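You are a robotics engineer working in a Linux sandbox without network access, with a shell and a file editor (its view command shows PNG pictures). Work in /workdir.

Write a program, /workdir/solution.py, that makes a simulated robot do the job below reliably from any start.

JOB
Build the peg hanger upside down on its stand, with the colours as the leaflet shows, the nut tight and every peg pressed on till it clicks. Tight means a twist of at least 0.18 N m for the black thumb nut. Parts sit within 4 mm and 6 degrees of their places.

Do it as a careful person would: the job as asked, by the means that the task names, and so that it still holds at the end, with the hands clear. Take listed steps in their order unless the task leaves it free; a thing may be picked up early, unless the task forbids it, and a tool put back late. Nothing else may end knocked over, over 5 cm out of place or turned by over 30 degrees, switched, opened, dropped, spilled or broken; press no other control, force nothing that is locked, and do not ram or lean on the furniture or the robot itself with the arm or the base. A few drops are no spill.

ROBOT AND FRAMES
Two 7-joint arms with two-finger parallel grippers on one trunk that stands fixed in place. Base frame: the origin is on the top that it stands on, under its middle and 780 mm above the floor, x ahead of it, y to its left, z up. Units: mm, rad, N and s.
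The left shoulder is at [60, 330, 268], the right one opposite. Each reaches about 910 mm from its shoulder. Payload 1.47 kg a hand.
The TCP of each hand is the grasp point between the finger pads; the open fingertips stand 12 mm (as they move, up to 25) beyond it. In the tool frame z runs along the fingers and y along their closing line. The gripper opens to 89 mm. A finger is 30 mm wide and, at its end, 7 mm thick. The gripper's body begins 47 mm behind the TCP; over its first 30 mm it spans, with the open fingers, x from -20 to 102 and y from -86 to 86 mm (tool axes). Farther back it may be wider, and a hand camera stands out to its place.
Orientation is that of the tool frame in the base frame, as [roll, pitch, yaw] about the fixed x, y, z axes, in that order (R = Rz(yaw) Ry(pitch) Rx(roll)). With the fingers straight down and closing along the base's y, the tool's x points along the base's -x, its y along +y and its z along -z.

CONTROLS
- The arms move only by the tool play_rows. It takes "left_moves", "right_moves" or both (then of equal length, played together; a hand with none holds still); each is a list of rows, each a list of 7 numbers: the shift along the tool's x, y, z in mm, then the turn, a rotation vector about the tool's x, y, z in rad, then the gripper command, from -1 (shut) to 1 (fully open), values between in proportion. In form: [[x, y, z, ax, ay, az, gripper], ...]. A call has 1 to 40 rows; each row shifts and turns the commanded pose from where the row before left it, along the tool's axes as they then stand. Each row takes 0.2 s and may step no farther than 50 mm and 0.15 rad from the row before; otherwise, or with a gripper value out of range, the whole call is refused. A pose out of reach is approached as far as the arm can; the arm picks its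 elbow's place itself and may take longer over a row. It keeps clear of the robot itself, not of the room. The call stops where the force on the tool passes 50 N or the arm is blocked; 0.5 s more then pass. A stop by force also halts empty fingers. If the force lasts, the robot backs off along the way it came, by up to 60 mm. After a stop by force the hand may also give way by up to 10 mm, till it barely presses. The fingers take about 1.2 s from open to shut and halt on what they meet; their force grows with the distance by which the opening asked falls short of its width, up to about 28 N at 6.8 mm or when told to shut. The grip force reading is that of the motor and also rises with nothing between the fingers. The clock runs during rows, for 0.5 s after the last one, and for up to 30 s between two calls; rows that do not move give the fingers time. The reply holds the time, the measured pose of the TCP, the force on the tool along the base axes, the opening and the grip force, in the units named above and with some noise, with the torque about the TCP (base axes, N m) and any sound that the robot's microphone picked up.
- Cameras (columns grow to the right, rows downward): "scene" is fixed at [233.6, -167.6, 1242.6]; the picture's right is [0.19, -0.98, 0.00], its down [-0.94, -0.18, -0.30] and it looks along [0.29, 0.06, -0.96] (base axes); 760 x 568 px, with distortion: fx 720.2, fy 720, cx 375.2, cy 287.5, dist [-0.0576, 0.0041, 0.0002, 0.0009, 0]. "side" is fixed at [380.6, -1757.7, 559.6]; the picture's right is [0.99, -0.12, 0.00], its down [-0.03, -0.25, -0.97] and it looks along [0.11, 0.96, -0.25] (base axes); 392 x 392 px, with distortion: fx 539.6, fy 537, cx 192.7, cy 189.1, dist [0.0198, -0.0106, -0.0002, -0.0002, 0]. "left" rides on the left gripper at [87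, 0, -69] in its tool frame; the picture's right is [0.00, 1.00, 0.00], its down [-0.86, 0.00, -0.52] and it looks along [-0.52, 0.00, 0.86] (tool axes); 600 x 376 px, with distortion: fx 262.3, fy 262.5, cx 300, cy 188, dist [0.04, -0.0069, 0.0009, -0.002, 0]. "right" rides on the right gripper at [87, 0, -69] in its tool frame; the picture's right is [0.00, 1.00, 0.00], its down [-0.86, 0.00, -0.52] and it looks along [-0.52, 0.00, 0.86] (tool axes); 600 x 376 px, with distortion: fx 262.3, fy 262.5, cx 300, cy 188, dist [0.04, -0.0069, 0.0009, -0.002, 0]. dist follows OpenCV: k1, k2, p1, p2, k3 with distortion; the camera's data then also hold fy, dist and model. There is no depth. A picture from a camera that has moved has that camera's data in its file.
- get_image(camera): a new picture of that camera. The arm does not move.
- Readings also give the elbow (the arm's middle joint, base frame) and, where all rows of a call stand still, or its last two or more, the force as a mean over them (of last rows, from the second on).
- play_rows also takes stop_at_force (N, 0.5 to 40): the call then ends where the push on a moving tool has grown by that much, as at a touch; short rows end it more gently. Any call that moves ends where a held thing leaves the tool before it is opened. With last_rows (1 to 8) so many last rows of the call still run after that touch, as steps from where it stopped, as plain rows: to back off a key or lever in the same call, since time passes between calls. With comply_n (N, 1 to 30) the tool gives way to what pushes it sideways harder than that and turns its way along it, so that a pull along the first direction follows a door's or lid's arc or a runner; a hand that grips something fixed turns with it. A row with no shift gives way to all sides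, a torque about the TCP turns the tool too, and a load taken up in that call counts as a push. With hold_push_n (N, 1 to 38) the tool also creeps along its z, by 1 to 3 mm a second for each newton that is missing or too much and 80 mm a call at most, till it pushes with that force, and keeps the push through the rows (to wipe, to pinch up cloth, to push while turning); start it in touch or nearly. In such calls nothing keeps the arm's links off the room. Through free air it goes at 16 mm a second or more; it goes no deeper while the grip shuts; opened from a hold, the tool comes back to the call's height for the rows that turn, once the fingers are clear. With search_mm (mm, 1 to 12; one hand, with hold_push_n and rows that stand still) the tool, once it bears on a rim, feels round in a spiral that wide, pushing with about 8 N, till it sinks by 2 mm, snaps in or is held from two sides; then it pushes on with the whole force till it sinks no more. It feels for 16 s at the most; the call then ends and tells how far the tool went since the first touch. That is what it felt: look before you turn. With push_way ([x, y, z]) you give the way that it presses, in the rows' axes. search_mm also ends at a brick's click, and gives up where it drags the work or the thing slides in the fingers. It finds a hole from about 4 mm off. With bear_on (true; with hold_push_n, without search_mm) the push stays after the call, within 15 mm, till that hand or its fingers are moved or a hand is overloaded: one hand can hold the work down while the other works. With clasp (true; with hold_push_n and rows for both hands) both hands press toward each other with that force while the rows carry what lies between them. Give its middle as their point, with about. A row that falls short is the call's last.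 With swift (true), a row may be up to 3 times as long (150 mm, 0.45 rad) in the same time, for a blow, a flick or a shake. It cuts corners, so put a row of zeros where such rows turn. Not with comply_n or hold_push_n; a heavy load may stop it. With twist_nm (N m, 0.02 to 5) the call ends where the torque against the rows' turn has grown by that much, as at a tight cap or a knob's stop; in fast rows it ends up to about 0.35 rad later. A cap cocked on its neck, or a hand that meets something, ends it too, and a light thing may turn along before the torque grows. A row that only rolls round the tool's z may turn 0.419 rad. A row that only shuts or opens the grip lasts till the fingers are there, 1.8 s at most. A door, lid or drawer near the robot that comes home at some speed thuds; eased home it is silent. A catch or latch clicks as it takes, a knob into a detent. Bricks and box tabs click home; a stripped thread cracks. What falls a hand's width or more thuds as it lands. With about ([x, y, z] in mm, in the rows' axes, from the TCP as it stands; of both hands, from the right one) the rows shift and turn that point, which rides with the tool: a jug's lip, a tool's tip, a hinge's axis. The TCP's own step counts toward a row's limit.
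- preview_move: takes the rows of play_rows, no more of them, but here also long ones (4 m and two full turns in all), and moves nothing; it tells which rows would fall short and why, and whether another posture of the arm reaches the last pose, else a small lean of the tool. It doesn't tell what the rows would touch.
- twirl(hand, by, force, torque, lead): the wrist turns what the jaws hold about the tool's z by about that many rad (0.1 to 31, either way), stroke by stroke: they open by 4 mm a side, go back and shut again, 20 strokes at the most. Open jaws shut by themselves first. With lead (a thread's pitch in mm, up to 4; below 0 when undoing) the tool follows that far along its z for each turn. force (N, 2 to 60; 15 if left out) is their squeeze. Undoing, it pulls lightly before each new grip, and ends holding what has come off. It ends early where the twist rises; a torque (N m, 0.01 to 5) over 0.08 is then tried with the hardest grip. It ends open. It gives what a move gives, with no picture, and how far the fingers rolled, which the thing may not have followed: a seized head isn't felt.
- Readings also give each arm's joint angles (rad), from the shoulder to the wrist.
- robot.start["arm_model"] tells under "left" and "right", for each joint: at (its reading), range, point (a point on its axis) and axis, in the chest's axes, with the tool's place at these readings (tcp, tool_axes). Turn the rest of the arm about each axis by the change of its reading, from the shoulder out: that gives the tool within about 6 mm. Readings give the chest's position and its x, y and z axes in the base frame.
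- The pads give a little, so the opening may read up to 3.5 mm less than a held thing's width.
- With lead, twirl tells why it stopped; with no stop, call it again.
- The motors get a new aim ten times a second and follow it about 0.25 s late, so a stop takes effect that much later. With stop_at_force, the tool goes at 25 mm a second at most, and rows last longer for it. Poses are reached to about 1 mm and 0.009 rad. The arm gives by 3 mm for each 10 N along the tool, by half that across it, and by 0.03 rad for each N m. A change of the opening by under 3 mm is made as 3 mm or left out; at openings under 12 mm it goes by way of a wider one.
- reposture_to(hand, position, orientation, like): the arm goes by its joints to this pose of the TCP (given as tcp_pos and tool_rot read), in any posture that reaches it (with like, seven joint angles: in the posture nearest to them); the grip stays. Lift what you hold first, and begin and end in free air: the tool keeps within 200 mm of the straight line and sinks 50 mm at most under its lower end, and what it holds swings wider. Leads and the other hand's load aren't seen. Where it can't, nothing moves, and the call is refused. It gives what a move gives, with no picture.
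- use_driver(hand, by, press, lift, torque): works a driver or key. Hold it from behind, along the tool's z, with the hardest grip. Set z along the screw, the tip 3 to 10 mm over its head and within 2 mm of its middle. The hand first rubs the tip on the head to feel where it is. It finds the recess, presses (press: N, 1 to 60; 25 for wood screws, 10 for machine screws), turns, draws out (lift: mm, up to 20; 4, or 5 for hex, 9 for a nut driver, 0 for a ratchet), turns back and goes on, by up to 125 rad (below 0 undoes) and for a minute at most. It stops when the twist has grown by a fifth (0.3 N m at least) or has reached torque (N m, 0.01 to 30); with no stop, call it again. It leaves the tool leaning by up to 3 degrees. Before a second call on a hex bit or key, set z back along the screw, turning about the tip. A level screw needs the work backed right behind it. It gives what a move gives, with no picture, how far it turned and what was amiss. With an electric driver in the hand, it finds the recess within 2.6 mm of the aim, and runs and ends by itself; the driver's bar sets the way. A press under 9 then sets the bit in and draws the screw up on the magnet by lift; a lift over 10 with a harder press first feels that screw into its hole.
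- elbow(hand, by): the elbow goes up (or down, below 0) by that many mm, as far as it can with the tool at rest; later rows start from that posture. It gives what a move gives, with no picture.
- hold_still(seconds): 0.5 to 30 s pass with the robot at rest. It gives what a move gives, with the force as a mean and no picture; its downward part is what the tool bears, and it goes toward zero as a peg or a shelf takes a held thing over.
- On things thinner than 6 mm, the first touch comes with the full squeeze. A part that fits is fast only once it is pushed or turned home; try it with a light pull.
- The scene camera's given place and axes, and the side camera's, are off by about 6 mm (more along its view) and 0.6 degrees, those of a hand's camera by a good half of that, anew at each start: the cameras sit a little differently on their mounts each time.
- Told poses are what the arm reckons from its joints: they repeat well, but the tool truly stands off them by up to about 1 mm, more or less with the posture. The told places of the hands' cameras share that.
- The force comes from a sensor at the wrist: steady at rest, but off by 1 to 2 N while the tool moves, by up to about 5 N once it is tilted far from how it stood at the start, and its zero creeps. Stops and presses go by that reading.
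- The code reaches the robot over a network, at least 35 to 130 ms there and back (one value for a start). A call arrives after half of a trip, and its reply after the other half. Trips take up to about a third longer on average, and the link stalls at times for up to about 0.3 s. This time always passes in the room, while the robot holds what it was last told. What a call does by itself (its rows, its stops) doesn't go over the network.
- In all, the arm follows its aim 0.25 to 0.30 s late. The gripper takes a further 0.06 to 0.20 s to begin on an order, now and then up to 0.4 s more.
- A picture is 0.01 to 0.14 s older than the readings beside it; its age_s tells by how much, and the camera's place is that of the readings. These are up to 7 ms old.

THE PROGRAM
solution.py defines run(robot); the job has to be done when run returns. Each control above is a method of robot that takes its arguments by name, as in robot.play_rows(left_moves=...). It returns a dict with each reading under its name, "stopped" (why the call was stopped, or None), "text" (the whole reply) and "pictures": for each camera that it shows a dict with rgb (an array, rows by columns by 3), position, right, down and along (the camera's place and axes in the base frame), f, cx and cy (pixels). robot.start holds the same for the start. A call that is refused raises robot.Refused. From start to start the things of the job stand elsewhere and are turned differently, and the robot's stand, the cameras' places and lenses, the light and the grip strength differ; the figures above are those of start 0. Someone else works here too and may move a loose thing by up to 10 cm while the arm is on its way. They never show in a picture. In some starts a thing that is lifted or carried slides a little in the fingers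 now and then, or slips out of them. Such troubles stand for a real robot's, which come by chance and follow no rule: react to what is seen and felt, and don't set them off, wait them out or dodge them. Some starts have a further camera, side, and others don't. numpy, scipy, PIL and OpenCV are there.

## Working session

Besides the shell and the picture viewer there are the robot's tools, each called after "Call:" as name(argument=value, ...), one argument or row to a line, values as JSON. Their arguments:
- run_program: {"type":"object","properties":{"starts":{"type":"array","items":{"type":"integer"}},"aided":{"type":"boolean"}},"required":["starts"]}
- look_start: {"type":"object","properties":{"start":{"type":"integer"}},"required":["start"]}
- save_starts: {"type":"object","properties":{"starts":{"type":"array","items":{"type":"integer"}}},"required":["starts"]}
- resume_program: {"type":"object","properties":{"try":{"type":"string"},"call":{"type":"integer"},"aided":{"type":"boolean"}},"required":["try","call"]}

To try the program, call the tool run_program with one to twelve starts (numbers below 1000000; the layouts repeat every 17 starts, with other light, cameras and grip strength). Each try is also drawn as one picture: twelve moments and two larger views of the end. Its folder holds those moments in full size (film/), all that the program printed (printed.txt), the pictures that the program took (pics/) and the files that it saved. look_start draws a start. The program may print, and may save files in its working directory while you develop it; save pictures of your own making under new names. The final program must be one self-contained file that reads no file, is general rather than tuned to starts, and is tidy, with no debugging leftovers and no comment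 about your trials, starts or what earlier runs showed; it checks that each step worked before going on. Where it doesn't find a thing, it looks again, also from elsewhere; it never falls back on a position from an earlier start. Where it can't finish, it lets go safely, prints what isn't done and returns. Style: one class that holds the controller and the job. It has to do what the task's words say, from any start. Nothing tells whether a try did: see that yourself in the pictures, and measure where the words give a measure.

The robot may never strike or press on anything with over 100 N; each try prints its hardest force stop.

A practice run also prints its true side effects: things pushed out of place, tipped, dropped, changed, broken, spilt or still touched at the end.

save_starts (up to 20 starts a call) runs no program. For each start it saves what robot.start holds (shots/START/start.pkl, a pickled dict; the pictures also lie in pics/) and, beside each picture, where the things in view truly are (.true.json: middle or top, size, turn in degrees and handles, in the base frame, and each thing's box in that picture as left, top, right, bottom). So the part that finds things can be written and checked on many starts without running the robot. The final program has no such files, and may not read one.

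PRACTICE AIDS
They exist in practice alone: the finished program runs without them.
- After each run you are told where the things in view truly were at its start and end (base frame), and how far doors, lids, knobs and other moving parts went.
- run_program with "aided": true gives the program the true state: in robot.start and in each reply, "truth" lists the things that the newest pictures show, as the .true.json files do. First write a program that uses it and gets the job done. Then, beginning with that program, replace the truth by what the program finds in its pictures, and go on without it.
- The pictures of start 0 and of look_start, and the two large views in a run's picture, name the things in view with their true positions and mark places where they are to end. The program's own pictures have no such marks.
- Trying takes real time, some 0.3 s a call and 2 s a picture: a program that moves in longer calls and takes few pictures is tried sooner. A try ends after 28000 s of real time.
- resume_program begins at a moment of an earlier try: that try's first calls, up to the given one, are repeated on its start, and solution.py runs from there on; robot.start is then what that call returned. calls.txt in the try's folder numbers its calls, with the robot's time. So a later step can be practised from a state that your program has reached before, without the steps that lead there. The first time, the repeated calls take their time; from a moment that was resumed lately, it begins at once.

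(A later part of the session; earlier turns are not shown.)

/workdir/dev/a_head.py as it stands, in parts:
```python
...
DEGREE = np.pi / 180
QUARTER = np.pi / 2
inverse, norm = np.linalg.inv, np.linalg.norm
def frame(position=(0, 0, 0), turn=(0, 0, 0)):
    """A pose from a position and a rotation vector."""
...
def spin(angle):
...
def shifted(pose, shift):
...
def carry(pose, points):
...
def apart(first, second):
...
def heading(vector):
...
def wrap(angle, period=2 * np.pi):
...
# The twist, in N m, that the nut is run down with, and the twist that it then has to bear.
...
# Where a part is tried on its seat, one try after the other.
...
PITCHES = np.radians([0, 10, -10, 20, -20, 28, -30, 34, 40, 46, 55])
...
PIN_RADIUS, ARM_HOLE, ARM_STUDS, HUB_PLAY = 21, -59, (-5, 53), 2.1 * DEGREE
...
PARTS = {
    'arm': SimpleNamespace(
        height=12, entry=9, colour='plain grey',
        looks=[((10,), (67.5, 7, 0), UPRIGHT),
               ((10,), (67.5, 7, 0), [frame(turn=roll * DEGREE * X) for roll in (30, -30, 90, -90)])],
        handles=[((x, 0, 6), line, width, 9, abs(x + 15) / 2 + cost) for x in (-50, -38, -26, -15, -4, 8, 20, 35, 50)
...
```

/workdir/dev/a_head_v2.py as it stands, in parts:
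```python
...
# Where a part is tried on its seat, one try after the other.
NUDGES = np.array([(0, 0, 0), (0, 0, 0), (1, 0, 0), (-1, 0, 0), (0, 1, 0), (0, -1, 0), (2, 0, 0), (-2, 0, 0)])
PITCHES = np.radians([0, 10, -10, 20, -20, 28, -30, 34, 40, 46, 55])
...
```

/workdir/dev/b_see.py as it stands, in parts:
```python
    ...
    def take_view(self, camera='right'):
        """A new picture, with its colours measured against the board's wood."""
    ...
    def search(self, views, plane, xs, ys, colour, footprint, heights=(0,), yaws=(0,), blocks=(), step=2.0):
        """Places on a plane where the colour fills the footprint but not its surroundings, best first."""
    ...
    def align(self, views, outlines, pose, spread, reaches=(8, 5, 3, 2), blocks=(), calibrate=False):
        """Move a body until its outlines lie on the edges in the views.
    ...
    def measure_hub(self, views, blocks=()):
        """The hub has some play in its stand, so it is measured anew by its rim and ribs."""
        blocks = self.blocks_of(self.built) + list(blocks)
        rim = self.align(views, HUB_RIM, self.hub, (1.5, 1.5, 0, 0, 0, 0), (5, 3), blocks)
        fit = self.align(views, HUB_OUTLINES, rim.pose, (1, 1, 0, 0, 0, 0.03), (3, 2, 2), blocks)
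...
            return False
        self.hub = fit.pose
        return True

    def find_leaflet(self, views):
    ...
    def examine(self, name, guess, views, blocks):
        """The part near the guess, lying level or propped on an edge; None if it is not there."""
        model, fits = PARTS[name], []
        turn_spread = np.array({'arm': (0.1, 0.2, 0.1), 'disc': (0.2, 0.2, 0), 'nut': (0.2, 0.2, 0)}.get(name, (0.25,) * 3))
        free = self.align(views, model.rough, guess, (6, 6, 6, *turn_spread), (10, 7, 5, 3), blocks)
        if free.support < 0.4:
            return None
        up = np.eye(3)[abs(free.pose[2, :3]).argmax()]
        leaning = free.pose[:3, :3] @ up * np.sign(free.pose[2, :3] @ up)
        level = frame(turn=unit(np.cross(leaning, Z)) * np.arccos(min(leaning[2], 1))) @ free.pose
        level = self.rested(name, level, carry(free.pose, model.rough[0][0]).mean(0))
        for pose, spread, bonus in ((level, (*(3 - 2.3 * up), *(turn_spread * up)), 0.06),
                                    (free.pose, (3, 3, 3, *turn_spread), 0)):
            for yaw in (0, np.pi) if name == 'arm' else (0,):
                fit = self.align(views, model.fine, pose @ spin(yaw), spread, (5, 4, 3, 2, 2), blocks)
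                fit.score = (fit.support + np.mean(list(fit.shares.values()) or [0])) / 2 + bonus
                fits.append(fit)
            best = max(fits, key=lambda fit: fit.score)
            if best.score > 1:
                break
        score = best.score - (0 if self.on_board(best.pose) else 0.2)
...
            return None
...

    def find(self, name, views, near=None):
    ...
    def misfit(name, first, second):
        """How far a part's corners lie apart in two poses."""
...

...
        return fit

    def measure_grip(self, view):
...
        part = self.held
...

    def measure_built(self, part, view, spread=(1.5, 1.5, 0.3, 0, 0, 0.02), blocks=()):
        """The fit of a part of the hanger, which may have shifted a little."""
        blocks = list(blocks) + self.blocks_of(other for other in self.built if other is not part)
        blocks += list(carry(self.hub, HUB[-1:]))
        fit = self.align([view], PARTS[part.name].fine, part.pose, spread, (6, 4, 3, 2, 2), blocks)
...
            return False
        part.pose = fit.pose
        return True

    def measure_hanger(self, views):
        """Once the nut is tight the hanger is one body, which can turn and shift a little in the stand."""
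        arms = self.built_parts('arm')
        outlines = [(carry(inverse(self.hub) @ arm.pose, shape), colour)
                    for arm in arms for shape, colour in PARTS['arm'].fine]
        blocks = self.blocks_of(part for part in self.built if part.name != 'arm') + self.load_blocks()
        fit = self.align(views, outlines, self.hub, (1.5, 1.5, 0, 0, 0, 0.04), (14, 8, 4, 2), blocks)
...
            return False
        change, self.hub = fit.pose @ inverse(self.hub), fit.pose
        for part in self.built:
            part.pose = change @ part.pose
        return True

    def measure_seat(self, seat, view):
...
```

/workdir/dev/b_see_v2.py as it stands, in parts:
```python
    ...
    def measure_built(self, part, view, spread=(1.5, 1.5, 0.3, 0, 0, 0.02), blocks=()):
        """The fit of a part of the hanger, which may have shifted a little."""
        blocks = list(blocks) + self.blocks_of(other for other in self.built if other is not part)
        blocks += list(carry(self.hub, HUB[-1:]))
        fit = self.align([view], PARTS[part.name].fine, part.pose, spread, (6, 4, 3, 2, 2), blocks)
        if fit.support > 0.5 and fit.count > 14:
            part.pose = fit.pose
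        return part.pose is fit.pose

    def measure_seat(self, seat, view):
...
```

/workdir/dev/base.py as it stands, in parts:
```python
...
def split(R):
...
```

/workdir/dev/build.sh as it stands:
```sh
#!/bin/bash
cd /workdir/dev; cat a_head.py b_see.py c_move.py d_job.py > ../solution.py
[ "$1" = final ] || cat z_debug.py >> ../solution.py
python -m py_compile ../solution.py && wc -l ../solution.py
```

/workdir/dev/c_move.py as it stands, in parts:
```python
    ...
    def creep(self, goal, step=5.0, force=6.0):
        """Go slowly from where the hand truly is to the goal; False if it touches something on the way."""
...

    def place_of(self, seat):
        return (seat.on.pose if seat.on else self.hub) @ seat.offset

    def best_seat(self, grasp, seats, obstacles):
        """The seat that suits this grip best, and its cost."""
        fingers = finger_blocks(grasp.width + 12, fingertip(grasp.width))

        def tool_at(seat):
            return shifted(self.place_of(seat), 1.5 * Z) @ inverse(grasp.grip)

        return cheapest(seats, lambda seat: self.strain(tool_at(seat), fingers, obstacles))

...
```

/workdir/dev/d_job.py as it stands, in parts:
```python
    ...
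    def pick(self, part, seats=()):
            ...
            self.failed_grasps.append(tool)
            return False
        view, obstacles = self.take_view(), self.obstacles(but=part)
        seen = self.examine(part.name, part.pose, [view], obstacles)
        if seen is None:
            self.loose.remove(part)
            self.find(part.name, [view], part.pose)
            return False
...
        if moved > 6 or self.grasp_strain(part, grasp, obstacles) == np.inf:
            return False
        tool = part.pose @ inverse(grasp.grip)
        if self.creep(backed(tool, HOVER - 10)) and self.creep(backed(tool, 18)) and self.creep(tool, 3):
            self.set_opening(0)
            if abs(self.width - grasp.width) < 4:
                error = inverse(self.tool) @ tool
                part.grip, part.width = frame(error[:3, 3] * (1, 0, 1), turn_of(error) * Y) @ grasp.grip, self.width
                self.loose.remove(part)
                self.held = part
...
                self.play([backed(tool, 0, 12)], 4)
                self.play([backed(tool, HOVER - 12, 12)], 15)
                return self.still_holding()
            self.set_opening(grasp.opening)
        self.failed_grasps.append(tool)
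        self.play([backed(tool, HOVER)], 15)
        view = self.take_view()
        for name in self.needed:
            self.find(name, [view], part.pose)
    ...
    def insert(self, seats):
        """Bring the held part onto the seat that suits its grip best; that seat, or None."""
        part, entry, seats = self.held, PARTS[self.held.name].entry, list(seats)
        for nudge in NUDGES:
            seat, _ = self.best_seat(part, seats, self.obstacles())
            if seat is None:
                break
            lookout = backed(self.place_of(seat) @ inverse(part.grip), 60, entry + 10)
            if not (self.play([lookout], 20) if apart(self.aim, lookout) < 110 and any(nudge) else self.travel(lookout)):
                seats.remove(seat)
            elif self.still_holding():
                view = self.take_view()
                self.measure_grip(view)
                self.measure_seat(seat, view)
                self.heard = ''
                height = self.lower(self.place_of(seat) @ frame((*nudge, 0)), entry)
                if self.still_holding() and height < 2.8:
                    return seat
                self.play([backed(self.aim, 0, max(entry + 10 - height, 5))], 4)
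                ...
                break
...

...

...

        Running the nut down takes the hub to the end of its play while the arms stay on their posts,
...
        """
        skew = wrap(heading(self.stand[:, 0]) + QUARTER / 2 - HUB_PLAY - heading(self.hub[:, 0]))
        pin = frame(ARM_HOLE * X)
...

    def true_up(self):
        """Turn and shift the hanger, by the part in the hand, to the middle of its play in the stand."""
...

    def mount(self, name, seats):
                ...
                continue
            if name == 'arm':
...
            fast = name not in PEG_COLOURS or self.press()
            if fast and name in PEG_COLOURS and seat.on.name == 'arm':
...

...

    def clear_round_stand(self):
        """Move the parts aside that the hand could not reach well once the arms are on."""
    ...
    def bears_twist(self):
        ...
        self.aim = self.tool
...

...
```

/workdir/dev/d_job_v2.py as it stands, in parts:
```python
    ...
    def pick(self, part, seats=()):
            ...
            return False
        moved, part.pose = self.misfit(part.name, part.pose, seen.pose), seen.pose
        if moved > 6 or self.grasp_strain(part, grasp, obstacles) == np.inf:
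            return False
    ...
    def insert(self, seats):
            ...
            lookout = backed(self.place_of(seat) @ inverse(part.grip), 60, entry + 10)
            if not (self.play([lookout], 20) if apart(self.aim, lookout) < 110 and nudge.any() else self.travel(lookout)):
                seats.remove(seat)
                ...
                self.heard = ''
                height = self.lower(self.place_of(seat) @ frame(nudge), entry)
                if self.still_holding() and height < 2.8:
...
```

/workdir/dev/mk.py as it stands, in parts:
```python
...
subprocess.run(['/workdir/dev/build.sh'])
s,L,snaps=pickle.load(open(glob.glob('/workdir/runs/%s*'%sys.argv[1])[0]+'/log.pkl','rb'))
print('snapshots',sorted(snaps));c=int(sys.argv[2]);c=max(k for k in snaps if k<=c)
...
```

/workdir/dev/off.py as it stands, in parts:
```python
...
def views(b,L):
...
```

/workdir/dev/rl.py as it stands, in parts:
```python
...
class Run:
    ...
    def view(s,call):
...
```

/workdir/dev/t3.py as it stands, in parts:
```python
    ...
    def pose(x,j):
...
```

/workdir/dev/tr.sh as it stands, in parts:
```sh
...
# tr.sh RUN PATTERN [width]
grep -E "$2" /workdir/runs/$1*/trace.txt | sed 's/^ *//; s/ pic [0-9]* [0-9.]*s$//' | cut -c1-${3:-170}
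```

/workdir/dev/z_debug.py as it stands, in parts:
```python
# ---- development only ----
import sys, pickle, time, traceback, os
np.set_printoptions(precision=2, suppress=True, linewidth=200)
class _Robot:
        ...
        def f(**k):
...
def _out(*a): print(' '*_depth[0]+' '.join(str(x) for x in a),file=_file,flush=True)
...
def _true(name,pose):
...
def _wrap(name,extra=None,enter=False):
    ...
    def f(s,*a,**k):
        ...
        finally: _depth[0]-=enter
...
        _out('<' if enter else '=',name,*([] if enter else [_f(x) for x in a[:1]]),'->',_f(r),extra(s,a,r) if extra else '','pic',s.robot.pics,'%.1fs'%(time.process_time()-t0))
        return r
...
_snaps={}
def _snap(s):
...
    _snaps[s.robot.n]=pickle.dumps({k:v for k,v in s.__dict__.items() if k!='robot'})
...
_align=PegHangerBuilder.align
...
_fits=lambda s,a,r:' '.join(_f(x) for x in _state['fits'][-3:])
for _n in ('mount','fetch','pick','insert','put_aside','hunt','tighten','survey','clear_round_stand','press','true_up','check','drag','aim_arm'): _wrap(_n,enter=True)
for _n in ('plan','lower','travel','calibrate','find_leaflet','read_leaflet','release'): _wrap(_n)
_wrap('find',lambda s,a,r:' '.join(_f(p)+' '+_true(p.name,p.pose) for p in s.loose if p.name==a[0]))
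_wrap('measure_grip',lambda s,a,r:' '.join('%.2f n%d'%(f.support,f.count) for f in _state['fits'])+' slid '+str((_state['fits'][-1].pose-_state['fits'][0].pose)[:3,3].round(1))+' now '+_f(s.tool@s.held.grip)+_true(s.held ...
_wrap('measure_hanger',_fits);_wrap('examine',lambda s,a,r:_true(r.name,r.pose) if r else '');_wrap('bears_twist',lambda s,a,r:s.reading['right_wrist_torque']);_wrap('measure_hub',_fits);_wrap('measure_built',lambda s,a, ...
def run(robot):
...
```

Call:
resume_program(
  try="017_start8",
  call=390,
  aided=true,
)

```text
start 8: the program ran to its end; ended at 876 s after 81 calls; force stops 0; side effects: hanger nut is still touched; picture: runs/018_start8/film.png
truly, at the start (base frame, mm): grey hanger arm middle [242.0, -230.0, 19.0], turned -146.0 degrees; grey hanger arm middle [331.0, -377.0, 19.0], turned 123.0 degrees; grey hanger arm middle [411.0, -144.0, 19.0], turned -26.0 degrees; grey hanger arm middle [362.0, -255.0, 19.0], turned 45.0 degrees; green clamp disc middle [433.0, -328.0, 13.0], turned -90.0 degrees; black thumb nut middle [490.0, -210.0, 16.0], turned -79.0 degrees; yellow swivel peg middle [689.0, 32.0, 39.0], turned 45.0 degrees; yellow swivel peg middle [732.0, 74.0, 39.0], turned 45.0 degrees; yellow swivel peg middle [774.0, 117.0, 39.0], turned 45.0 degrees; yellow swivel peg middle [640.0, 82.0, 39.0], turned 45.0 degrees; blue swivel peg middle [682.0, 124.0, 39.0], turned 45.0 degrees; blue swivel peg middle [725.0, 166.0, 39.0], turned 44.0 degrees; blue swivel peg middle [590.0, 132.0, 39.0], turned 45.0 degrees; blue swivel peg middle [633.0, 174.0, 39.0], turned 45.0 degrees; red swivel peg middle [676.0, 216.0, 39.0], turned 45.0 degrees; spray nozzle middle [404.0, 641.0, 199.0],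 turned to 90.0 degrees (shut 0.0, open 90.0)
truly, at the end (base frame, mm): grey hanger arm middle [492.0, -118.0, 99.0], turned -89.0 degrees; grey hanger arm middle [487.0, 42.0, 99.0], turned 93.0 degrees; grey hanger arm middle [570.0, -36.0, 99.0], turned 1.0 degrees; grey hanger arm middle [410.0, -41.0, 99.0], turned -177.0 degrees; green clamp disc middle [490.0, -38.0, 105.0], turned 110.0 degrees; black thumb nut middle [490.0, -38.0, 115.0], turned -55.0 degrees; yellow swivel peg middle [689.0, 32.0, 39.0], turned 45.0 degrees; yellow swivel peg middle [732.0, 74.0, 39.0], turned 45.0 degrees; yellow swivel peg middle [774.0, 117.0, 39.0], turned 45.0 degrees; yellow swivel peg middle [640.0, 82.0, 39.0], turned 45.0 degrees; blue swivel peg middle [682.0, 124.0, 39.0], turned 45.0 degrees; blue swivel peg middle [725.0, 166.0, 39.0], turned 44.0 degrees; blue swivel peg middle [590.0, 132.0, 39.0], turned 45.0 degrees; blue swivel peg middle [633.0, 174.0, 39.0], turned 45.0 degrees; red swivel peg middle [676.0, 216.0, 39.0], turned 45.0 degrees; green hanger hub middle [490.0, -38.0, 73.0], turned 47.0 degrees
truly, parts that move: spray nozzle turns from 0 (shut) to 90 (open) degrees: 90 at the start, 90 to 90 on the way, 90 at the end
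-0.03 26.0
-69.8:0.00:-47 -70.2:0.01:-47 -70.6:0.08:-48 -70.8:0.22:-48 -71.2:0.36:-48 -71.6:0.35:-48 -72.1:0.37:-49 -72.7:0.38:-49 -73.2:0.36:-50 -73.8:0.40:-50 -74.2:0.37:-51 -74.7:0.40:-51 -75.1:0.39:-52 -75.7:0.43:-52 -76.2:0.41:-52 -76.7:0.38:-53 -77.3:0.41:-53 -77.8:0.39:-54 -78.3:0.42:-54 -78.8:0.40:-55 -79.3:0.42:-55 -79.8:0.41:-56 -80.6:0.29:-56 -80.9:0.40:-57 -81.4:0.44:-57 -81.8:0.43:-57 -82.7:0.42:-58 -83.0:0.42:-59 -83.4:0.45:-59 -84.2:0.44:-60 -84.6:0.42:-60 -85.0:0.42:-60 -85.8:0.46:-61 -86.2:0.41:-61 -86.6:0.45:-61 -87.2:0.41:-62 -87.7:0.36:-62 -88.1:0.35:-62 -88.6:0.39:-62 -89.0:0.42:-63 -89.8:0.46:-63 -90.1:0.43:-63 -90.8:0.46:-64 -91.1:0.43:-64 -91.9:0.46:-65 26.7 
-91.8:0.07:-64 -91.7:0.03:-64 -91.2:-0.03:-64 -90.7:-0.01:-64 -90.3:-0.02:-63 -89.5:-0.01:-63 -89.0:-0.01:-62 -88.5:-0.03:-62 -88.0:-0.02:-61 -87.5:-0.02:-61 -87.0:-0.02:-61 -86.5:-0.02:-61 -86.1:-0.03:-61 -85.6:-0.05:-61 -85.1:-0.11:-61 -84.6:-0.15:-61 -84.2:-0.19:-60 -83.5:-0.24:-60 -83.4:-0.23:-60 -82.8:-0.26:-60 -82.3:-0.30:-60 -81.8:-0.31:-60 -81.3:-0.33:-59 -80.9:-0.34:-59 -80.4:-0.34:-59 -79.8:-0.39:-58 -79.4:-0.38:-58 -78.9:-0.42:-58 -78.4:-0.41:-57 -77.8:-0.42:-57 -77.4:-0.42:-56 -76.9:-0.42:-56 -76.3:-0.40:-56 -75.8:-0.39:-55 -75.2:-0.39:-55 26.0 
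calls 464 pics 0 time 875.8 cpu 1
```

```bash
cd /workdir/dev; cat > ed.py <<'E'
def sub(f,a,b):
    s=open(f).read(); assert s.count(a)==1,(f,a,s.count(a)); open(f,'w').write(s.replace(a,b))
def between(f,a,b,new):
    s=open(f).read(); i=s.index(a); j=s.index(b,i) if b else len(s); open(f,'w').write(s[:i]+new+s[j:])
E
python - <<'E'
from ed import *
sub('a_head.py',"NUT_TORQUE, PROOF_TORQUE = 0.26, 0.22","NUT_TORQUE, PROOF_TORQUE = 0.25, 0.22")
sub('a_head.py',"NUDGES = np.array([(0, 0, 0), (0, 0, 0), (1, 0, 0), (-1, 0, 0), (0, 1, 0), (0, -1, 0), (2, 0, 0), (-2, 0, 0)])",
"NUDGES = [(0, 0), (0, 0.8), (0, -0.8), (1.2, 0), (-1.2, 0), (0, 1.7), (0, -1.7), (2.4, 0), (-2.4, 0)]")
sub('d_job.py',"apart(self.aim, lookout) < 110 and nudge.any() else","apart(self.aim, lookout) < 110 and any(nudge) else")
sub('d_job.py',"@ frame(nudge), entry)","@ frame((*nudge, 0)), entry)")
sub('b_see.py',"""        if fit.support > 0.5 and fit.count > 7:
            self.hub = fit.pose
        return self.hub is fit.pose
""","""        if fit.support < 0.5 or fit.count < 8:
            return False
        self.hub = fit.pose
        return True
""")
sub('b_see.py',"""        if fit.support > 0.5 and fit.count > 14:
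            part.pose = fit.pose
        return part.pose is fit.pose
""","""        if fit.support < 0.5 or fit.count < 15:
            return False
        part.pose = fit.pose
        return True
""")
sub('b_see.py',"""        if fit.support > 0.4 and fit.count > 25:
            change, self.hub = fit.pose @ inverse(self.hub), fit.pose
            for part in self.built:
                part.pose = change @ part.pose
        return self.hub is fit.pose
""","""        if fit.support < 0.4 or fit.count < 25:
            return False
        change, self.hub = fit.pose @ inverse(self.hub), fit.pose
        for part in self.built:
            part.pose = change @ part.pose
        return True
""")
sub('b_see.py',"        return SimpleNamespace(name=name, pose=best.pose, score=score) if score > 0.65 and best.count > 14 else None\n",
"""        if score < 0.62 or best.count < 15:
            return None
        return SimpleNamespace(name=name, pose=best.pose, score=score, views=views)
""")
between('b_see.py',"    def measure_grip","    def measure_built",'''    def fit_in_hand(self, view, grip, spread, reaches):
        """The held part's fit in the tool frame; it can only shift and turn between the pads."""
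        pads = frame(15 * Z)
        in_pads = inverse(pads) @ grip
        outlines = [(carry(in_pads, shape), colour) for shape, colour in PARTS[self.held.name].fine]
        fit = self.align([view], outlines, view.tool @ pads, (spread, 0.5, spread, 0.004, spread / 40, 0.004), reaches)
        fit.pose = inverse(view.tool) @ fit.pose @ in_pads
        return fit

    def measure_grip(self, view):
        """Follow a slide in the fingers. From so close, only the change since the grip can be trusted."""
        part = self.held
        kept = self.fit_in_hand(view, part.seen_grip, 0.4, (3, 2, 2))
        slid = self.fit_in_hand(view, part.seen_grip, 4, (14, 9, 5, 3, 2))
        if slid.support > kept.support + 0.15 and slid.count > kept.count + 12:
            part.grip, part.seen_grip = slid.pose @ inverse(part.seen_grip) @ part.grip, slid.pose

''')
between('c_move.py',"    def place_of","    def best_seat",'''    def place_of(self, seat):
        return (seat.on.pose if seat.on else self.hub) @ seat.offset

''')
sub('d_job.py',"""                self.held = part
""","""                self.held = part
                part.seen_grip = self.fit_in_hand(self.take_view(), part.grip, 2, (8, 5, 3, 2)).pose
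""")
sub('d_job.py',"""        moved, part.pose = self.misfit(part.name, part.pose, seen.pose), seen.pose
""","""        if min(abs(pose[2, :3]).max() for pose in (part.pose, seen.pose)) < np.cos(5 * DEGREE):
            seen = self.examine(part.name, part.pose, [view, *part.views[:3]], obstacles) or seen
        moved, part.pose, part.views = self.misfit(part.name, part.pose, seen.pose), seen.pose, seen.views
""")
sub('d_job.py',"""    def true_up""",'''    def aim_arm(self, seat):
        """Swing the seated arm about its pin; its seat as it then lies.

        Running the nut down takes the hub to the end of its play while the arms stay on their posts,
        so each arm has to point where the hub will then point.
        """
        skew = wrap(heading(self.stand[:, 0]) + QUARTER / 2 - HUB_PLAY - heading(self.hub[:, 0]))
        pin = frame(ARM_HOLE * X)
        swing, place = pin @ spin(np.clip(1.2 * skew, -0.07, 0.07)) @ inverse(pin), self.place_of(seat)
        self.creep(shifted(place @ swing @ inverse(place) @ self.tool, 0.7 * Z), 1, 4)
        return SimpleNamespace(on=None, offset=seat.offset @ swing)

    def true_up''')
sub('d_job.py',"""            fast = name not in""","""            if name == 'arm':
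                seat = self.aim_arm(seat)
            fast = name not in""")
sub('d_job.py',"""        unloaded = self.reading['right_wrist_torque'][2]
""","")
sub('d_job.py',"return self.reading['right_wrist_torque'][2] - unloaded > PROOF_TORQUE - 0.02","return 'torque grew' in (self.reading['stopped'] or '')")
sub('z_debug.py',"def _snap(s): _snaps[s.robot.n]=pickle.dumps({k:v for k,v in s.__dict__.items() if k!='robot'})",
"""def _snap(s):
    ps=s.loose+s.built; vs=[p.views for p in ps]
    for p in ps: p.views=[]
    _snaps[s.robot.n]=pickle.dumps({k:v for k,v in s.__dict__.items() if k!='robot'})
    for p,v in zip(ps,vs): p.views=v""")
sub('z_debug.py',"_wrap('measure_grip',lambda s,a,r:_fits(s,a,r)+","_wrap('measure_grip',lambda s,a,r:' '.join('%.2f n%d'%(f.support,f.count) for f in _state['fits'])+' slid '+str((_state['fits'][-1].pose-_state['fits'][0].pose)[:3,3].round(1))+")
sub('z_debug.py',"'check','drag')","'check','drag','aim_arm')")
sub('z_debug.py',"_wrap('measure_hanger',_fits);","_wrap('measure_hanger',_fits);_wrap('examine',lambda s,a,r:_true(r.name,r.pose) if r else '');")
sub('z_debug.py',"        _out('<' if enter","        if name=='examine' and sys._getframe(1).f_code.co_name!='pick': return r\n        _out('<' if enter")
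sub('z_debug.py',"import pickle, time,","import sys, pickle, time,")
E
./build.sh
```

```text
1295 ../solution.py
```

Call:
run_program(
  starts=[8,3,7],
  aided=true,
)

```text
start 8: the program ran to its end; ended at 927 s after 507 calls; force stops 0; side effects: none; picture: runs/019_start8/film.png
truly, at the start (base frame, mm): grey hanger arm middle [242.0, -230.0, 19.0], turned -146.0 degrees; grey hanger arm middle [331.0, -377.0, 19.0], turned 123.0 degrees; grey hanger arm middle [411.0, -144.0, 19.0], turned -26.0 degrees; grey hanger arm middle [362.0, -255.0, 19.0], turned 45.0 degrees; green clamp disc middle [433.0, -328.0, 13.0], turned -90.0 degrees; black thumb nut middle [490.0, -210.0, 16.0], turned -79.0 degrees; yellow swivel peg middle [689.0, 32.0, 39.0], turned 45.0 degrees; yellow swivel peg middle [732.0, 74.0, 39.0], turned 45.0 degrees; yellow swivel peg middle [774.0, 117.0, 39.0], turned 45.0 degrees; yellow swivel peg middle [640.0, 82.0, 39.0], turned 45.0 degrees; blue swivel peg middle [682.0, 124.0, 39.0], turned 45.0 degrees; blue swivel peg middle [725.0, 166.0, 39.0], turned 44.0 degrees; blue swivel peg middle [590.0, 132.0, 39.0], turned 45.0 degrees; blue swivel peg middle [633.0, 174.0, 39.0], turned 45.0 degrees; red swivel peg middle [676.0, 216.0, 39.0], turned 45.0 degrees; spray nozzle middle [404.0, 641.0, 199.0], turned to 90.0 degrees (shut 0.0, open 90.0)
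truly, at the end (base frame, mm): grey hanger arm middle [571.0, -39.0, 99.0], turned -1.0 degrees; grey hanger arm middle [411.0, -36.0, 99.0], turned 179.0 degrees; grey hanger arm middle [492.0, 42.0, 99.0], turned 89.0 degrees; grey hanger arm middle [490.0, -118.0, 99.0], turned -91.0 degrees; green clamp disc middle [491.0, -38.0, 105.0], turned -166.0 degrees; black thumb nut middle [491.0, -38.0, 115.0], turned -44.0 degrees; yellow swivel peg middle [416.0, -36.0, 131.0], turned -1.0 degrees; yellow swivel peg middle [490.0, -113.0, 131.0], turned 89.0 degrees; yellow swivel peg middle [566.0, -39.0, 131.0], turned -1.0 degrees; yellow swivel peg middle [492.0, 37.0, 131.0], turned 89.0 degrees; blue swivel peg middle [489.0, -171.0, 131.0], turned -92.0 degrees; blue swivel peg middle [624.0, -40.0, 131.0], turned -1.0 degrees; blue swivel peg middle [493.0, 95.0, 131.0], turned 89.0 degrees; blue swivel peg middle [358.0, -35.0, 131.0], turned 0.0 degrees; red swivel peg middle [491.0, -38.0, 154.0], turned 43.0 degrees; spray nozzle middle [404.0, 641.0, 199.0], turned to 90.0 degrees (shut 0.0, open 90.0)
truly, parts that move: spray nozzle turns from 0 (shut) to 90 (open) degrees: 90 at the start, 90 to 90 on the way, 90 at the end
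The peg hanger is built.
calls 492 pics 94 time 926.6 cpu 26

start 3: the program ran to its end; ended at 254 s after 130 calls; force stops 0; side effects: none; picture: runs/019_start3/film.png
truly, at the start (base frame, mm): grey hanger arm middle [256.0, -149.0, 19.0], turned 45.0 degrees; grey hanger arm middle [290.0, -196.0, 19.0], turned -149.0 degrees; grey hanger arm middle [414.0, -355.0, 19.0], turned -141.0 degrees; grey hanger arm middle [468.0, -114.0, 19.0], turned 149.0 degrees; green clamp disc middle [237.0, -328.0, 10.0], turned -96.0 degrees; black thumb nut middle [292.0, -272.0, 16.0], turned 140.0 degrees; yellow swivel peg middle [689.0, 32.0, 39.0], turned 45.0 degrees; yellow swivel peg middle [732.0, 74.0, 39.0], turned 45.0 degrees; yellow swivel peg middle [774.0, 117.0, 39.0], turned 45.0 degrees; yellow swivel peg middle [640.0, 82.0, 39.0], turned 45.0 degrees; blue swivel peg middle [682.0, 124.0, 39.0], turned 45.0 degrees; blue swivel peg middle [725.0, 166.0, 39.0], turned 43.0 degrees; blue swivel peg middle [590.0, 132.0, 39.0], turned 45.0 degrees; blue swivel peg middle [633.0, 174.0, 39.0], turned 45.0 degrees; red swivel peg middle [676.0, 216.0, 39.0], turned 45.0 degrees; leaflet middle [334.0, 101.0, 138.0], turned 47.0 degrees
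truly, at the end (base frame, mm): grey hanger arm middle [487.0, -117.0, 99.0], turned -93.0 degrees; grey hanger arm middle [411.0, -34.0, 99.0], turned 177.0 degrees; grey hanger arm middle [494.0, 43.0, 99.0], turned 87.0 degrees; grey hanger arm middle [468.0, -114.0, 19.0], turned 149.0 degrees; green clamp disc middle [237.0, -328.0, 10.0], turned -96.0 degrees; black thumb nut middle [292.0, -272.0, 16.0], turned 140.0 degrees; yellow swivel peg middle [689.0, 32.0, 39.0], turned 45.0 degrees; yellow swivel peg middle [732.0, 74.0, 39.0], turned 45.0 degrees; yellow swivel peg middle [774.0, 117.0, 39.0], turned 45.0 degrees; yellow swivel peg middle [640.0, 82.0, 39.0], turned 45.0 degrees; blue swivel peg middle [682.0, 124.0, 39.0], turned 45.0 degrees; blue swivel peg middle [725.0, 166.0, 39.0], turned 43.0 degrees; blue swivel peg middle [590.0, 132.0, 39.0], turned 45.0 degrees; blue swivel peg middle [633.0, 174.0, 39.0], turned 45.0 degrees; red swivel peg middle [676.0, 216.0, 39.0], turned 45.0 degrees; spray nozzle middle [404.0, 641.0, 199.0], turned to 90.0 degrees (shut 0.0, open 90.0)
truly, parts that move: spray nozzle turns from 0 (shut) to 90 (open) degrees: 90 at the start, 90 to 90 on the way, 90 at the end
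Not done, because the arm part could not be picked up. Not mounted: 1 x arm, 1 x disc, 1 x nut, 1 x red, 4 x yellow, 4 x blue. The nut is not tight.
calls 127 pics 34 time 254.2 cpu 55

start 7: the program ran to its end; ended at 1237 s after 687 calls; force stops 0; side effects: none; picture: runs/019_start7/film.png
truly, at the start (base frame, mm): grey hanger arm middle [256.0, -149.0, 19.0], turned 45.0 degrees; grey hanger arm middle [266.0, -348.0, 17.0], turned 147.0 degrees; grey hanger arm middle [435.0, -147.0, 19.0], turned -68.0 degrees; grey hanger arm middle [441.0, -286.0, 19.0], turned -59.0 degrees; green clamp disc middle [286.0, -243.0, 13.0], turned 93.0 degrees; black thumb nut middle [362.0, -198.0, 16.0], turned 145.0 degrees; yellow swivel peg middle [689.0, 32.0, 39.0], turned 45.0 degrees; yellow swivel peg middle [732.0, 74.0, 39.0], turned 45.0 degrees; yellow swivel peg middle [774.0, 117.0, 39.0], turned 45.0 degrees; yellow swivel peg middle [640.0, 82.0, 39.0], turned 45.0 degrees; blue swivel peg middle [682.0, 124.0, 39.0], turned 45.0 degrees; blue swivel peg middle [725.0, 166.0, 39.0], turned 44.0 degrees; blue swivel peg middle [590.0, 132.0, 39.0], turned 45.0 degrees; blue swivel peg middle [633.0, 174.0, 39.0], turned 45.0 degrees; red swivel peg middle [676.0, 216.0, 39.0], turned 45.0 degrees; spray nozzle middle [404.0, 641.0, 199.0], turned to 90.0 degrees (shut 0.0, open 90.0)
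truly, at the end (base frame, mm): grey hanger arm middle [570.0, -38.0, 99.0], turned 0.0 degrees; grey hanger arm middle [490.0, -118.0, 99.0], turned -91.0 degrees; grey hanger arm middle [410.0, -38.0, 99.0], turned 180.0 degrees; grey hanger arm middle [491.0, 43.0, 99.0], turned 90.0 degrees; green clamp disc middle [491.0, -38.0, 105.0], turned 156.0 degrees; black thumb nut middle [490.0, -38.0, 115.0], turned -179.0 degrees; yellow swivel peg middle [415.0, -38.0, 131.0], turned 0.0 degrees; yellow swivel peg middle [490.0, -113.0, 131.0], turned 90.0 degrees; yellow swivel peg middle [565.0, -38.0, 131.0], turned -1.0 degrees; yellow swivel peg middle [491.0, 38.0, 131.0], turned 90.0 degrees; blue swivel peg middle [357.0, -37.0, 131.0], turned 0.0 degrees; blue swivel peg middle [623.0, -38.0, 131.0], turned -1.0 degrees; blue swivel peg middle [491.0, 96.0, 131.0], turned 90.0 degrees; blue swivel peg middle [489.0, -171.0, 131.0], turned -92.0 degrees; red swivel peg middle [490.0, -38.0, 154.0], turned 45.0 degrees; spray nozzle middle [404.0, 641.0, 199.0], turned to 90.0 degrees (shut 0.0, open 90.0)
truly, parts that move: spray nozzle turns from 0 (shut) to 90 (open) degrees: 90 at the start, 90 to 90 on the way, 90 at the end
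The peg hanger is built.
calls 669 pics 119 time 1236.8 cpu 41
```

View /workdir/runs/019_start8/film.png

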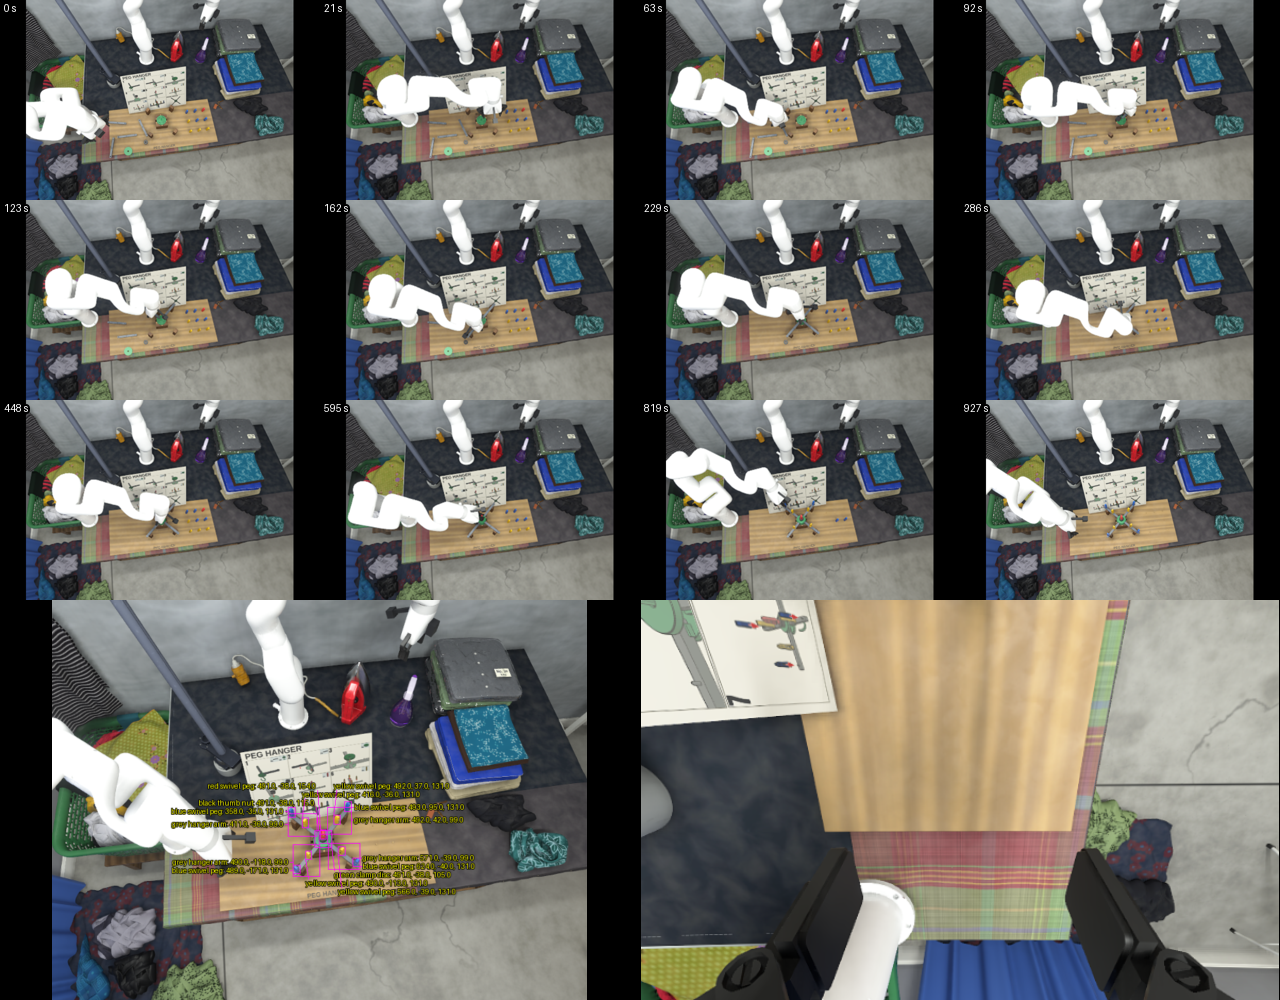

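```bash
cd /workdir/dev; cat > sm.py <<'E'
"""sm.py RUN...: a compact account of each try"""
import sys,glob,re
for run in sys.argv[1:]:
  for d in sorted(glob.glob('/workdir/runs/%s*'%run)):
    o=[];print('==',d.split('/')[-1])
    for l in open(d+'/trace.txt'):
        l=l.strip()
        m=re.match(r'> (mount|tighten|put_aside|hunt|clear_round_stand|true_up|drag|right)\S* ?(\w*).*call (\d+)',l)
        if m:
            if m[1] in('mount','tighten','clear_round_stand'): o.append('\n%s %s@%s:'%(m[1][:5],m[2] if m[1]=='mount' else '',m[3]))
            elif m[1]!='true_up': o.append(m[1].upper()+'@'+m[3])
        elif l.startswith('= plan'):
            m=re.search(r'grasp\(c(\d+) o(\d+) .* p(\S+) r',l); o.append('g(c%s,p%s)'%(m[1],m[3]) if m else 'NOGRASP')
        elif l.startswith('< pick -> False'): o.append('PICKFAIL')
        elif l.startswith('= lower'): o.append('L'+l.split('-> ')[1].split()[0][:-1])
        elif l.startswith('= sits') and 'False' in l: o.append('NOTSIT')
        elif l.startswith('= travel') and 'False' in l: o.append('TRAVELFAIL')
        elif re.match('= measure_(hub|hanger|built)',l) and '-> False' in l: o.append('no'+l.split()[1][8:])
        elif l.startswith('= measure_grip'):
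            m=re.search(r'None (\S+) n(\d+) (\S+) n(\d+) slid (\[.*?\]).* d(\[.*?\])',l)
            if m:
                dd=[float(x) for x in m[6][1:-1].split()]; took=float(m[3])>float(m[1])+.15 and int(m[4])>int(m[2])+12
                if took or max(map(abs,dd))>1.7: o.append('%s(%s/%s d%s)'%('SLID' if took else 'off',m[1],m[3],dd))
        elif 'heard' in l:
            m=re.search(r'F \[\S+ \S+ (\S+)\]',l); o.append(l.split('heard: ')[1].split(' | ')[0]+m[1])
        elif l.startswith('< press -> False'): o.append('NOCLICK')
        elif l.startswith('= bears_twist'): o.append('twist'+l.split()[3])
        elif l.startswith('#') and 'stopped' in l and 'touch' not in l and 'torque' not in l: o.append('STOP[%s %s]'%(l.split()[0],l.split('stopped')[-1][:70]))
    print(re.sub(r'\n(mount (yellow|blue|arm))',r' | \2',' '.join(o)))
E
python sm.py 019
```

```text
== 019_start3

clear @29:  | arm@29: g(c0,p-0) L-0.5  | arm@51: g(c0,p0) L4.2 L4.1 L-0.3  | arm@89: g(c15,p-0) nohub L-0.5  | arm@111: NOGRASP NOGRASP PICKFAIL HUNT@111 NOGRASP NOGRASP PICKFAIL HUNT@113 NOGRASP NOGRASP PICKFAIL HUNT@115 NOGRASP NOGRASP PICKFAIL HUNT@117 NOGRASP NOGRASP PICKFAIL HUNT@119 NOGRASP NOGRASP PICKFAIL HUNT@121 NOGRASP NOGRASP PICKFAIL HUNT@123 NOGRASP NOGRASP PICKFAIL
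== 019_start7

clear @28: g(c0,p0) PUT_ASIDE@38 L-0.0  | arm@48: g(c0,p-0) L-0.6  | arm@70: g(c25,p20) nohub L-0.7  | arm@92: g(c25,p-24) L-0.9  | arm@114: g(c15,p-0) L4.5 L4.2 L-0.2 
mount disc@152: g(c10,p20) PICKFAIL g(c28,p23) off(0.84/0.85 d[0.2, -0.6, 3.1]) L-2.6 
mount nut@176: g(c0,p0) L5.8 L6.0 L13.7 L13.5 L14.1 off(0.98/0.96 d[-0.6, 2.0, -0.0]) L4.8 L14.3 L14.2 L13.5 PUT_ASIDE@258 L-0.3 g(c0,p-0) L-0.9 
tight @290: twistTrue 
mount red@319: g(c19,p40) L4.2 L5.7 L4.0 L6.7 L0.2 snap21.7  | yellow@376: g(c5,p10) L0.4 snap25.6  | yellow@406: g(c10,p20) L5.6 off(1.00/1.00 d[-1.8, 0.4, 0.4]) L5.8 L6.3 L0.3 snap30.5  | yellow@461: g(c17,p34) L6.1 L6.4 L5.9 L7.1 L0.3 snap23.6  | yellow@522: g(c19,p40) L0.6 snap22.1  | blue@551: g(c5,p10) L0.6 snap21.9 nohanger  | blue@579: g(c14,p28) L0.6 snap30.1  | blue@610: g(c14,p28) L0.5 snap17.3 nohanger  | blue@637: g(c19,p40) off(0.54/1.00 d[-0.1, 0.3, 3.2]) L-1.1 snap23.3 nohanger
== 019_start8

clear @28:  | arm@28: g(c0,p0) L-0.6  | arm@50: g(c0,p0) L-0.3  | arm@72: g(c15,p0) L-0.3  | arm@94: g(c18,p-20) L-0.5 
mount disc@116: g(c5,p10) L20.9 L-0.4 
mount nut@145: g(c14,p28) nohub L4.7 nohub L5.6 nohub L-1.0 
tight @182: twistTrue 
mount red@211: g(c19,p40) L4.9 L5.0 L6.2 L7.3 L0.4 snap21.2  | yellow@268: g(c5,p10) off(0.82/0.82 d[0.1, 0.1, 3.5]) L-1.5 snap14.9  | yellow@294: g(c10,p20) L0.8 snap12.3  | yellow@320: g(c17,p34) L0.8 snap22.0  | yellow@347: g(c19,p40) L0.8 snap24.4  | blue@376: g(c5,p10) L0.6 snap23.4 nohanger  | blue@404: g(c14,p28) L0.7 snap12.7  | blue@432: g(c15,p29) L0.8 snap24.2 nohanger  | blue@460: g(c19,p40) off(0.46/0.92 d[1.9, -0.1, 0.4]) L1.0 snap25.7 nohanger
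```

```bash
cd /workdir/dev; cat > det.py <<'E'
import sys,glob,re
d=glob.glob('/workdir/runs/%s*'%sys.argv[1])[0];a,b=int(sys.argv[2]),int(sys.argv[3]);c=0;last=''
for l in open(d+'/trace.txt'):
    l=l.strip();m=re.match(r'#(\d+)',l)
    if m: c=int(m[1]);prev=last;last=l
    if a<=c<=b and re.match(sys.argv[4] if len(sys.argv)>4 else r'= (measure_|lower|examine|plan|sits)',l):
        l=re.sub(r' pic \d+ \S+s$','',l).replace('measure_','').replace(' t0.0','')
        if l.startswith('= lower'): l+=' '+re.search(r'\[.*\] F \[.*?\]',last)[0]+' F0'+re.search(r'F (\[.*?\])',prev)[1]
        l=re.sub(r'^= (built|examine) \S+( \S+ \S+ y\S+\S*)? ',r'= \1 ',l)
        print(c,l[2:210])
E
python det.py 019_start7 176 215; python det.py 019_start7 258 290;echo; python det.py 019_start7 319 376 | grep -v hanger
```

```text
178 examine -> nutP(361.7 -197.5 8.7 y44.7)s0.95 TRUE [362.0, -198.0, 16.0] y145.0 t0 d[ 0.3 -0.5  0.8]
187 grip . -> None 0.96 n53 0.96 n53 slid [-1.3  0.   1.2] now P(490.4 -38.4 201.6 y-179.8 t0.3)TRUE [490.0, -37.0, 209.0] y-79.0 t0 d[-0.4  1.4  0.9]
187 hub [.] -> True fit(P(490.6 -36.5 89.1 y90.2) 0.77 n20) fit(P(490.6 -36.5 89.1 y90.1) 0.82 n23)
193 lower P(490.6 -36.5 117.1 y-179.9) -> 5.89  [490.3, -35.5, 149.9] F [0.0, -0.3, 0.3] F0[-0.2, -0.4, -0.4]
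195 grip . -> None 0.96 n53 0.96 n53 slid [-1.3 -0.   1.2] now P(490.8 -36.1 202.2 y180.0 t0.1)TRUE [490.0, -35.0, 209.0] y-79.0 t0 d[-0.8  1.   0.3]
195 hub [.] -> True fit(P(490.5 -35.5 89.1 y90.1) 0.87 n20) fit(P(490.5 -35.2 89.1 y90.1) 0.88 n21)
201 lower P(490.5 -36.0 117.1 y-179.9) -> 6.09  [490.7, -35.4, 150.1] F [0.0, -0.4, 0.3] F0[-0.1, 0.0, -0.1]
203 grip . -> None 0.96 n53 0.98 n54 slid [-1.3 -0.   1.3] now P(490.1 -35.0 202.4 y180.0 t0.1)TRUE [490.0, -34.0, 209.0] y-79.0 t0 d[-0.1  0.9  0.1]
203 hub [.] -> True fit(P(490.3 -34.8 89.1 y90.1) 0.91 n20) fit(P(490.3 -34.7 89.1 y90.1) 0.91 n21)
209 lower P(490.3 -33.9 117.1 y-179.9) -> 13.79  [491.4, -34.1, 157.8] F [-0.3, -0.3, 0.3] F0[-0.1, -0.3, 0.0]
211 grip . -> None 0.98 n54 0.95 n52 slid [-1.3 -0.   1.2] now P(489.3 -34.1 202.7 y180.0 t0.1)TRUE [489.0, -33.0, 210.0] y-78.0 t0 d[-0.3  1.1  0.8]
211 hub [.] -> True fit(P(490.5 -34.5 89.1 y90.1) 0.95 n20) fit(P(490.5 -34.6 89.1 y90.0) 0.95 n21)
260 grip . -> None 1.00 n55 1.00 n55 slid [-1.4  0.   1.3] now P(353.6 -172.4 72.8 y44.7 t0.1)TRUE [354.0, -173.0, 80.0] y147.0 t0 d[ 0.4 -0.6  0.7]
266 lower P(353.7 -172.0 8.6 y44.7) -> -0.31  [354.3, -171.8, 35.2] F [-0.2, -0.2, 0.2] F0[-0.2, -0.1, -0.2]
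269 plan nutP(354.2 -171.7 8.3 y44.7 t0.2)s1.06 -> grasp(c0 o42 T(-0.0 -0.0 26.9 y15.0 p-0 r0)) 
271 examine -> nutP(354.4 -172.0 8.6 y44.7)s0.99 TRUE [355.0, -172.0, 16.0] y147.0 t0 d[ 0.6 -0.   0.9]
280 grip . -> None 0.93 n53 0.93 n51 slid [-0.6  0.   0.6] now P(490.9 -35.4 201.3 y90.0 t0.2)TRUE [490.0, -35.0, 208.0] y-168.0 t0 d[-0.9  0.4  0.2]
280 hub [.] -> True fit(P(490.5 -36.3 89.1 y89.9) 0.84 n21) fit(P(490.5 -36.6 89.1 y89.9) 0.81 n22)
286 lower P(490.5 -36.6 117.1 y89.9) -> -0.90  [490.4, -37.2, 143.2] F [0.5, -0.7, 0.4] F0[-0.2, 0.0, 0.0]
289 built t0.1)s1.06 -> True fit(P(489.8 -36.0 117.0 y89.9 t0.1) 0.91 n40)TRUE [490.0, -37.0, 123.0] y-168.0 t0 d[ 0.2 -1.  -0.5]
289 built -> True fit(P(489.8 -36.0 117.1 y89.9) 0.91 n40)TRUE [490.0, -37.0, 123.0] y-168.0 t0 d[ 0.2 -1.  -0.6]
289 sits nutP(489.8 -36.0 117.1 y89.9)s1.06 -> True 

319 plan redP(675.8 215.8 8.8 y51.8)s1.05 -> grasp(c19 o26 T(-9.0 -0.0 56.8 y0.0 p40 r0)) 
321 examine -> redP(675.2 215.6 8.6 y45.8)s1.06 TRUE [676.0, 216.0, 39.0] y45.0 t0 d[0.8 0.4 0.4]
330 grip . -> None 0.46 n6 0.85 n11 slid [-4.1 -0.  -3.3] now P(463.2 -63.5 188.2 y44.7 t0.3)TRUE [464.0, -62.0, 219.0] y44.0 t1 d[0.8 1.3 0.8]
330 built -> True fit(P(491.0 -36.8 109.1 y44.5) 1.00 n23)TRUE [491.0, -37.0, 115.0] y-179.0 t0 d[-0.  -0.2 -0.6]
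336 lower P(491.0 -36.8 124.1 y44.5) -> 4.25  [484.5, -43.2, 185.3] F [0.7, -1.8, -0.2] F0[1.1, -2.0, -0.8]
338 grip . -> None 0.46 n6 0.92 n12 slid [-4.  -0.  -3.2] now P(463.7 -63.2 188.1 y44.4 t0.2)TRUE [464.0, -62.0, 219.0] y44.0 t1 d[0.3 1.2 0.9]
338 built -> True fit(P(491.2 -36.6 109.1 y43.8) 1.00 n24)TRUE [491.0, -37.0, 115.0] y-180.0 t0 d[-0.2 -0.4 -0.6]
344 lower P(490.7 -36.1 124.1 y43.8) -> 5.75  [483.9, -42.1, 186.8] F [0.8, -2.0, -0.2] F0[1.1, -1.8, -0.6]
346 grip . -> None 0.46 n6 0.85 n11 slid [-4.  -0.  -3.1] now P(463.4 -63.7 188.4 y43.9 t0.2)TRUE [464.0, -63.0, 219.0] y44.0 t0 d[0.5 0.7 0.6]
346 built -> True fit(P(491.2 -36.6 109.1 y43.8) 1.00 n23)TRUE [491.0, -37.0, 115.0] y-180.0 t0 d[-0.2 -0.4 -0.6]
352 lower P(491.8 -37.1 124.1 y43.8) -> 4.05  [484.5, -43.3, 185.1] F [0.9, -1.8, -0.7] F0[1.2, -1.8, -0.4]
354 grip . -> None 0.46 n6 0.83 n10 slid [-4.2 -0.  -3.3] now P(463.2 -63.2 189.2 y43.9 t0.3)TRUE [464.0, -62.0, 220.0] y44.0 t1 d[1.  1.2 0.8]
354 built -> True fit(P(490.9 -36.4 109.1 y43.7) 1.00 n22)TRUE [491.0, -37.0, 115.0] y-180.0 t0 d[ 0.1 -0.6 -0.6]
360 lower P(491.7 -35.6 124.1 y43.7) -> 6.74  [485.7, -42.0, 187.8] F [1.1, -1.8, -0.6] F0[1.1, -1.7, -0.6]
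362 grip . -> None 0.54 n7 1.00 n12 slid [-4.3  0.  -3.3] now P(463.6 -63.1 188.8 y43.9 t0.2)TRUE [464.0, -63.0, 220.0] y44.0 t0 d[0.3 0.3 1.2]
362 built -> True fit(P(490.9 -36.2 109.1 y43.6) 1.00 n23)TRUE [491.0, -37.0, 115.0] y-180.0 t0 d[ 0.1 -0.8 -0.6]
368 lower P(490.1 -37.0 124.1 y43.6) -> 0.24  [483.8, -42.9, 181.3] F [0.8, -2.6, 0.8] F0[1.3, -1.4, -0.6]
375 built t0.4)s1.05 -> True fit(P(490.5 -36.1 124.0 y43.5 t0.4) 0.96 n23)TRUE [491.0, -37.0, 154.0] y44.0 t0 d[ 0.7 -0.8  0. ]
375 built -> True fit(P(490.3 -36.3 124.1 y43.5) 0.96 n23)TRUE [491.0, -37.0, 154.0] y44.0 t0 d[ 0.7 -0.7 -0.1]
375 sits redP(490.3 -36.3 124.1 y43.5)s1.05 -> True 
375 plan yellowP(639.6 81.9 8.4 y43.3)s0.95 -> grasp(c5 o26 T(-2.4 0.0 59.9 y0.0 p10 r-0)) 
```

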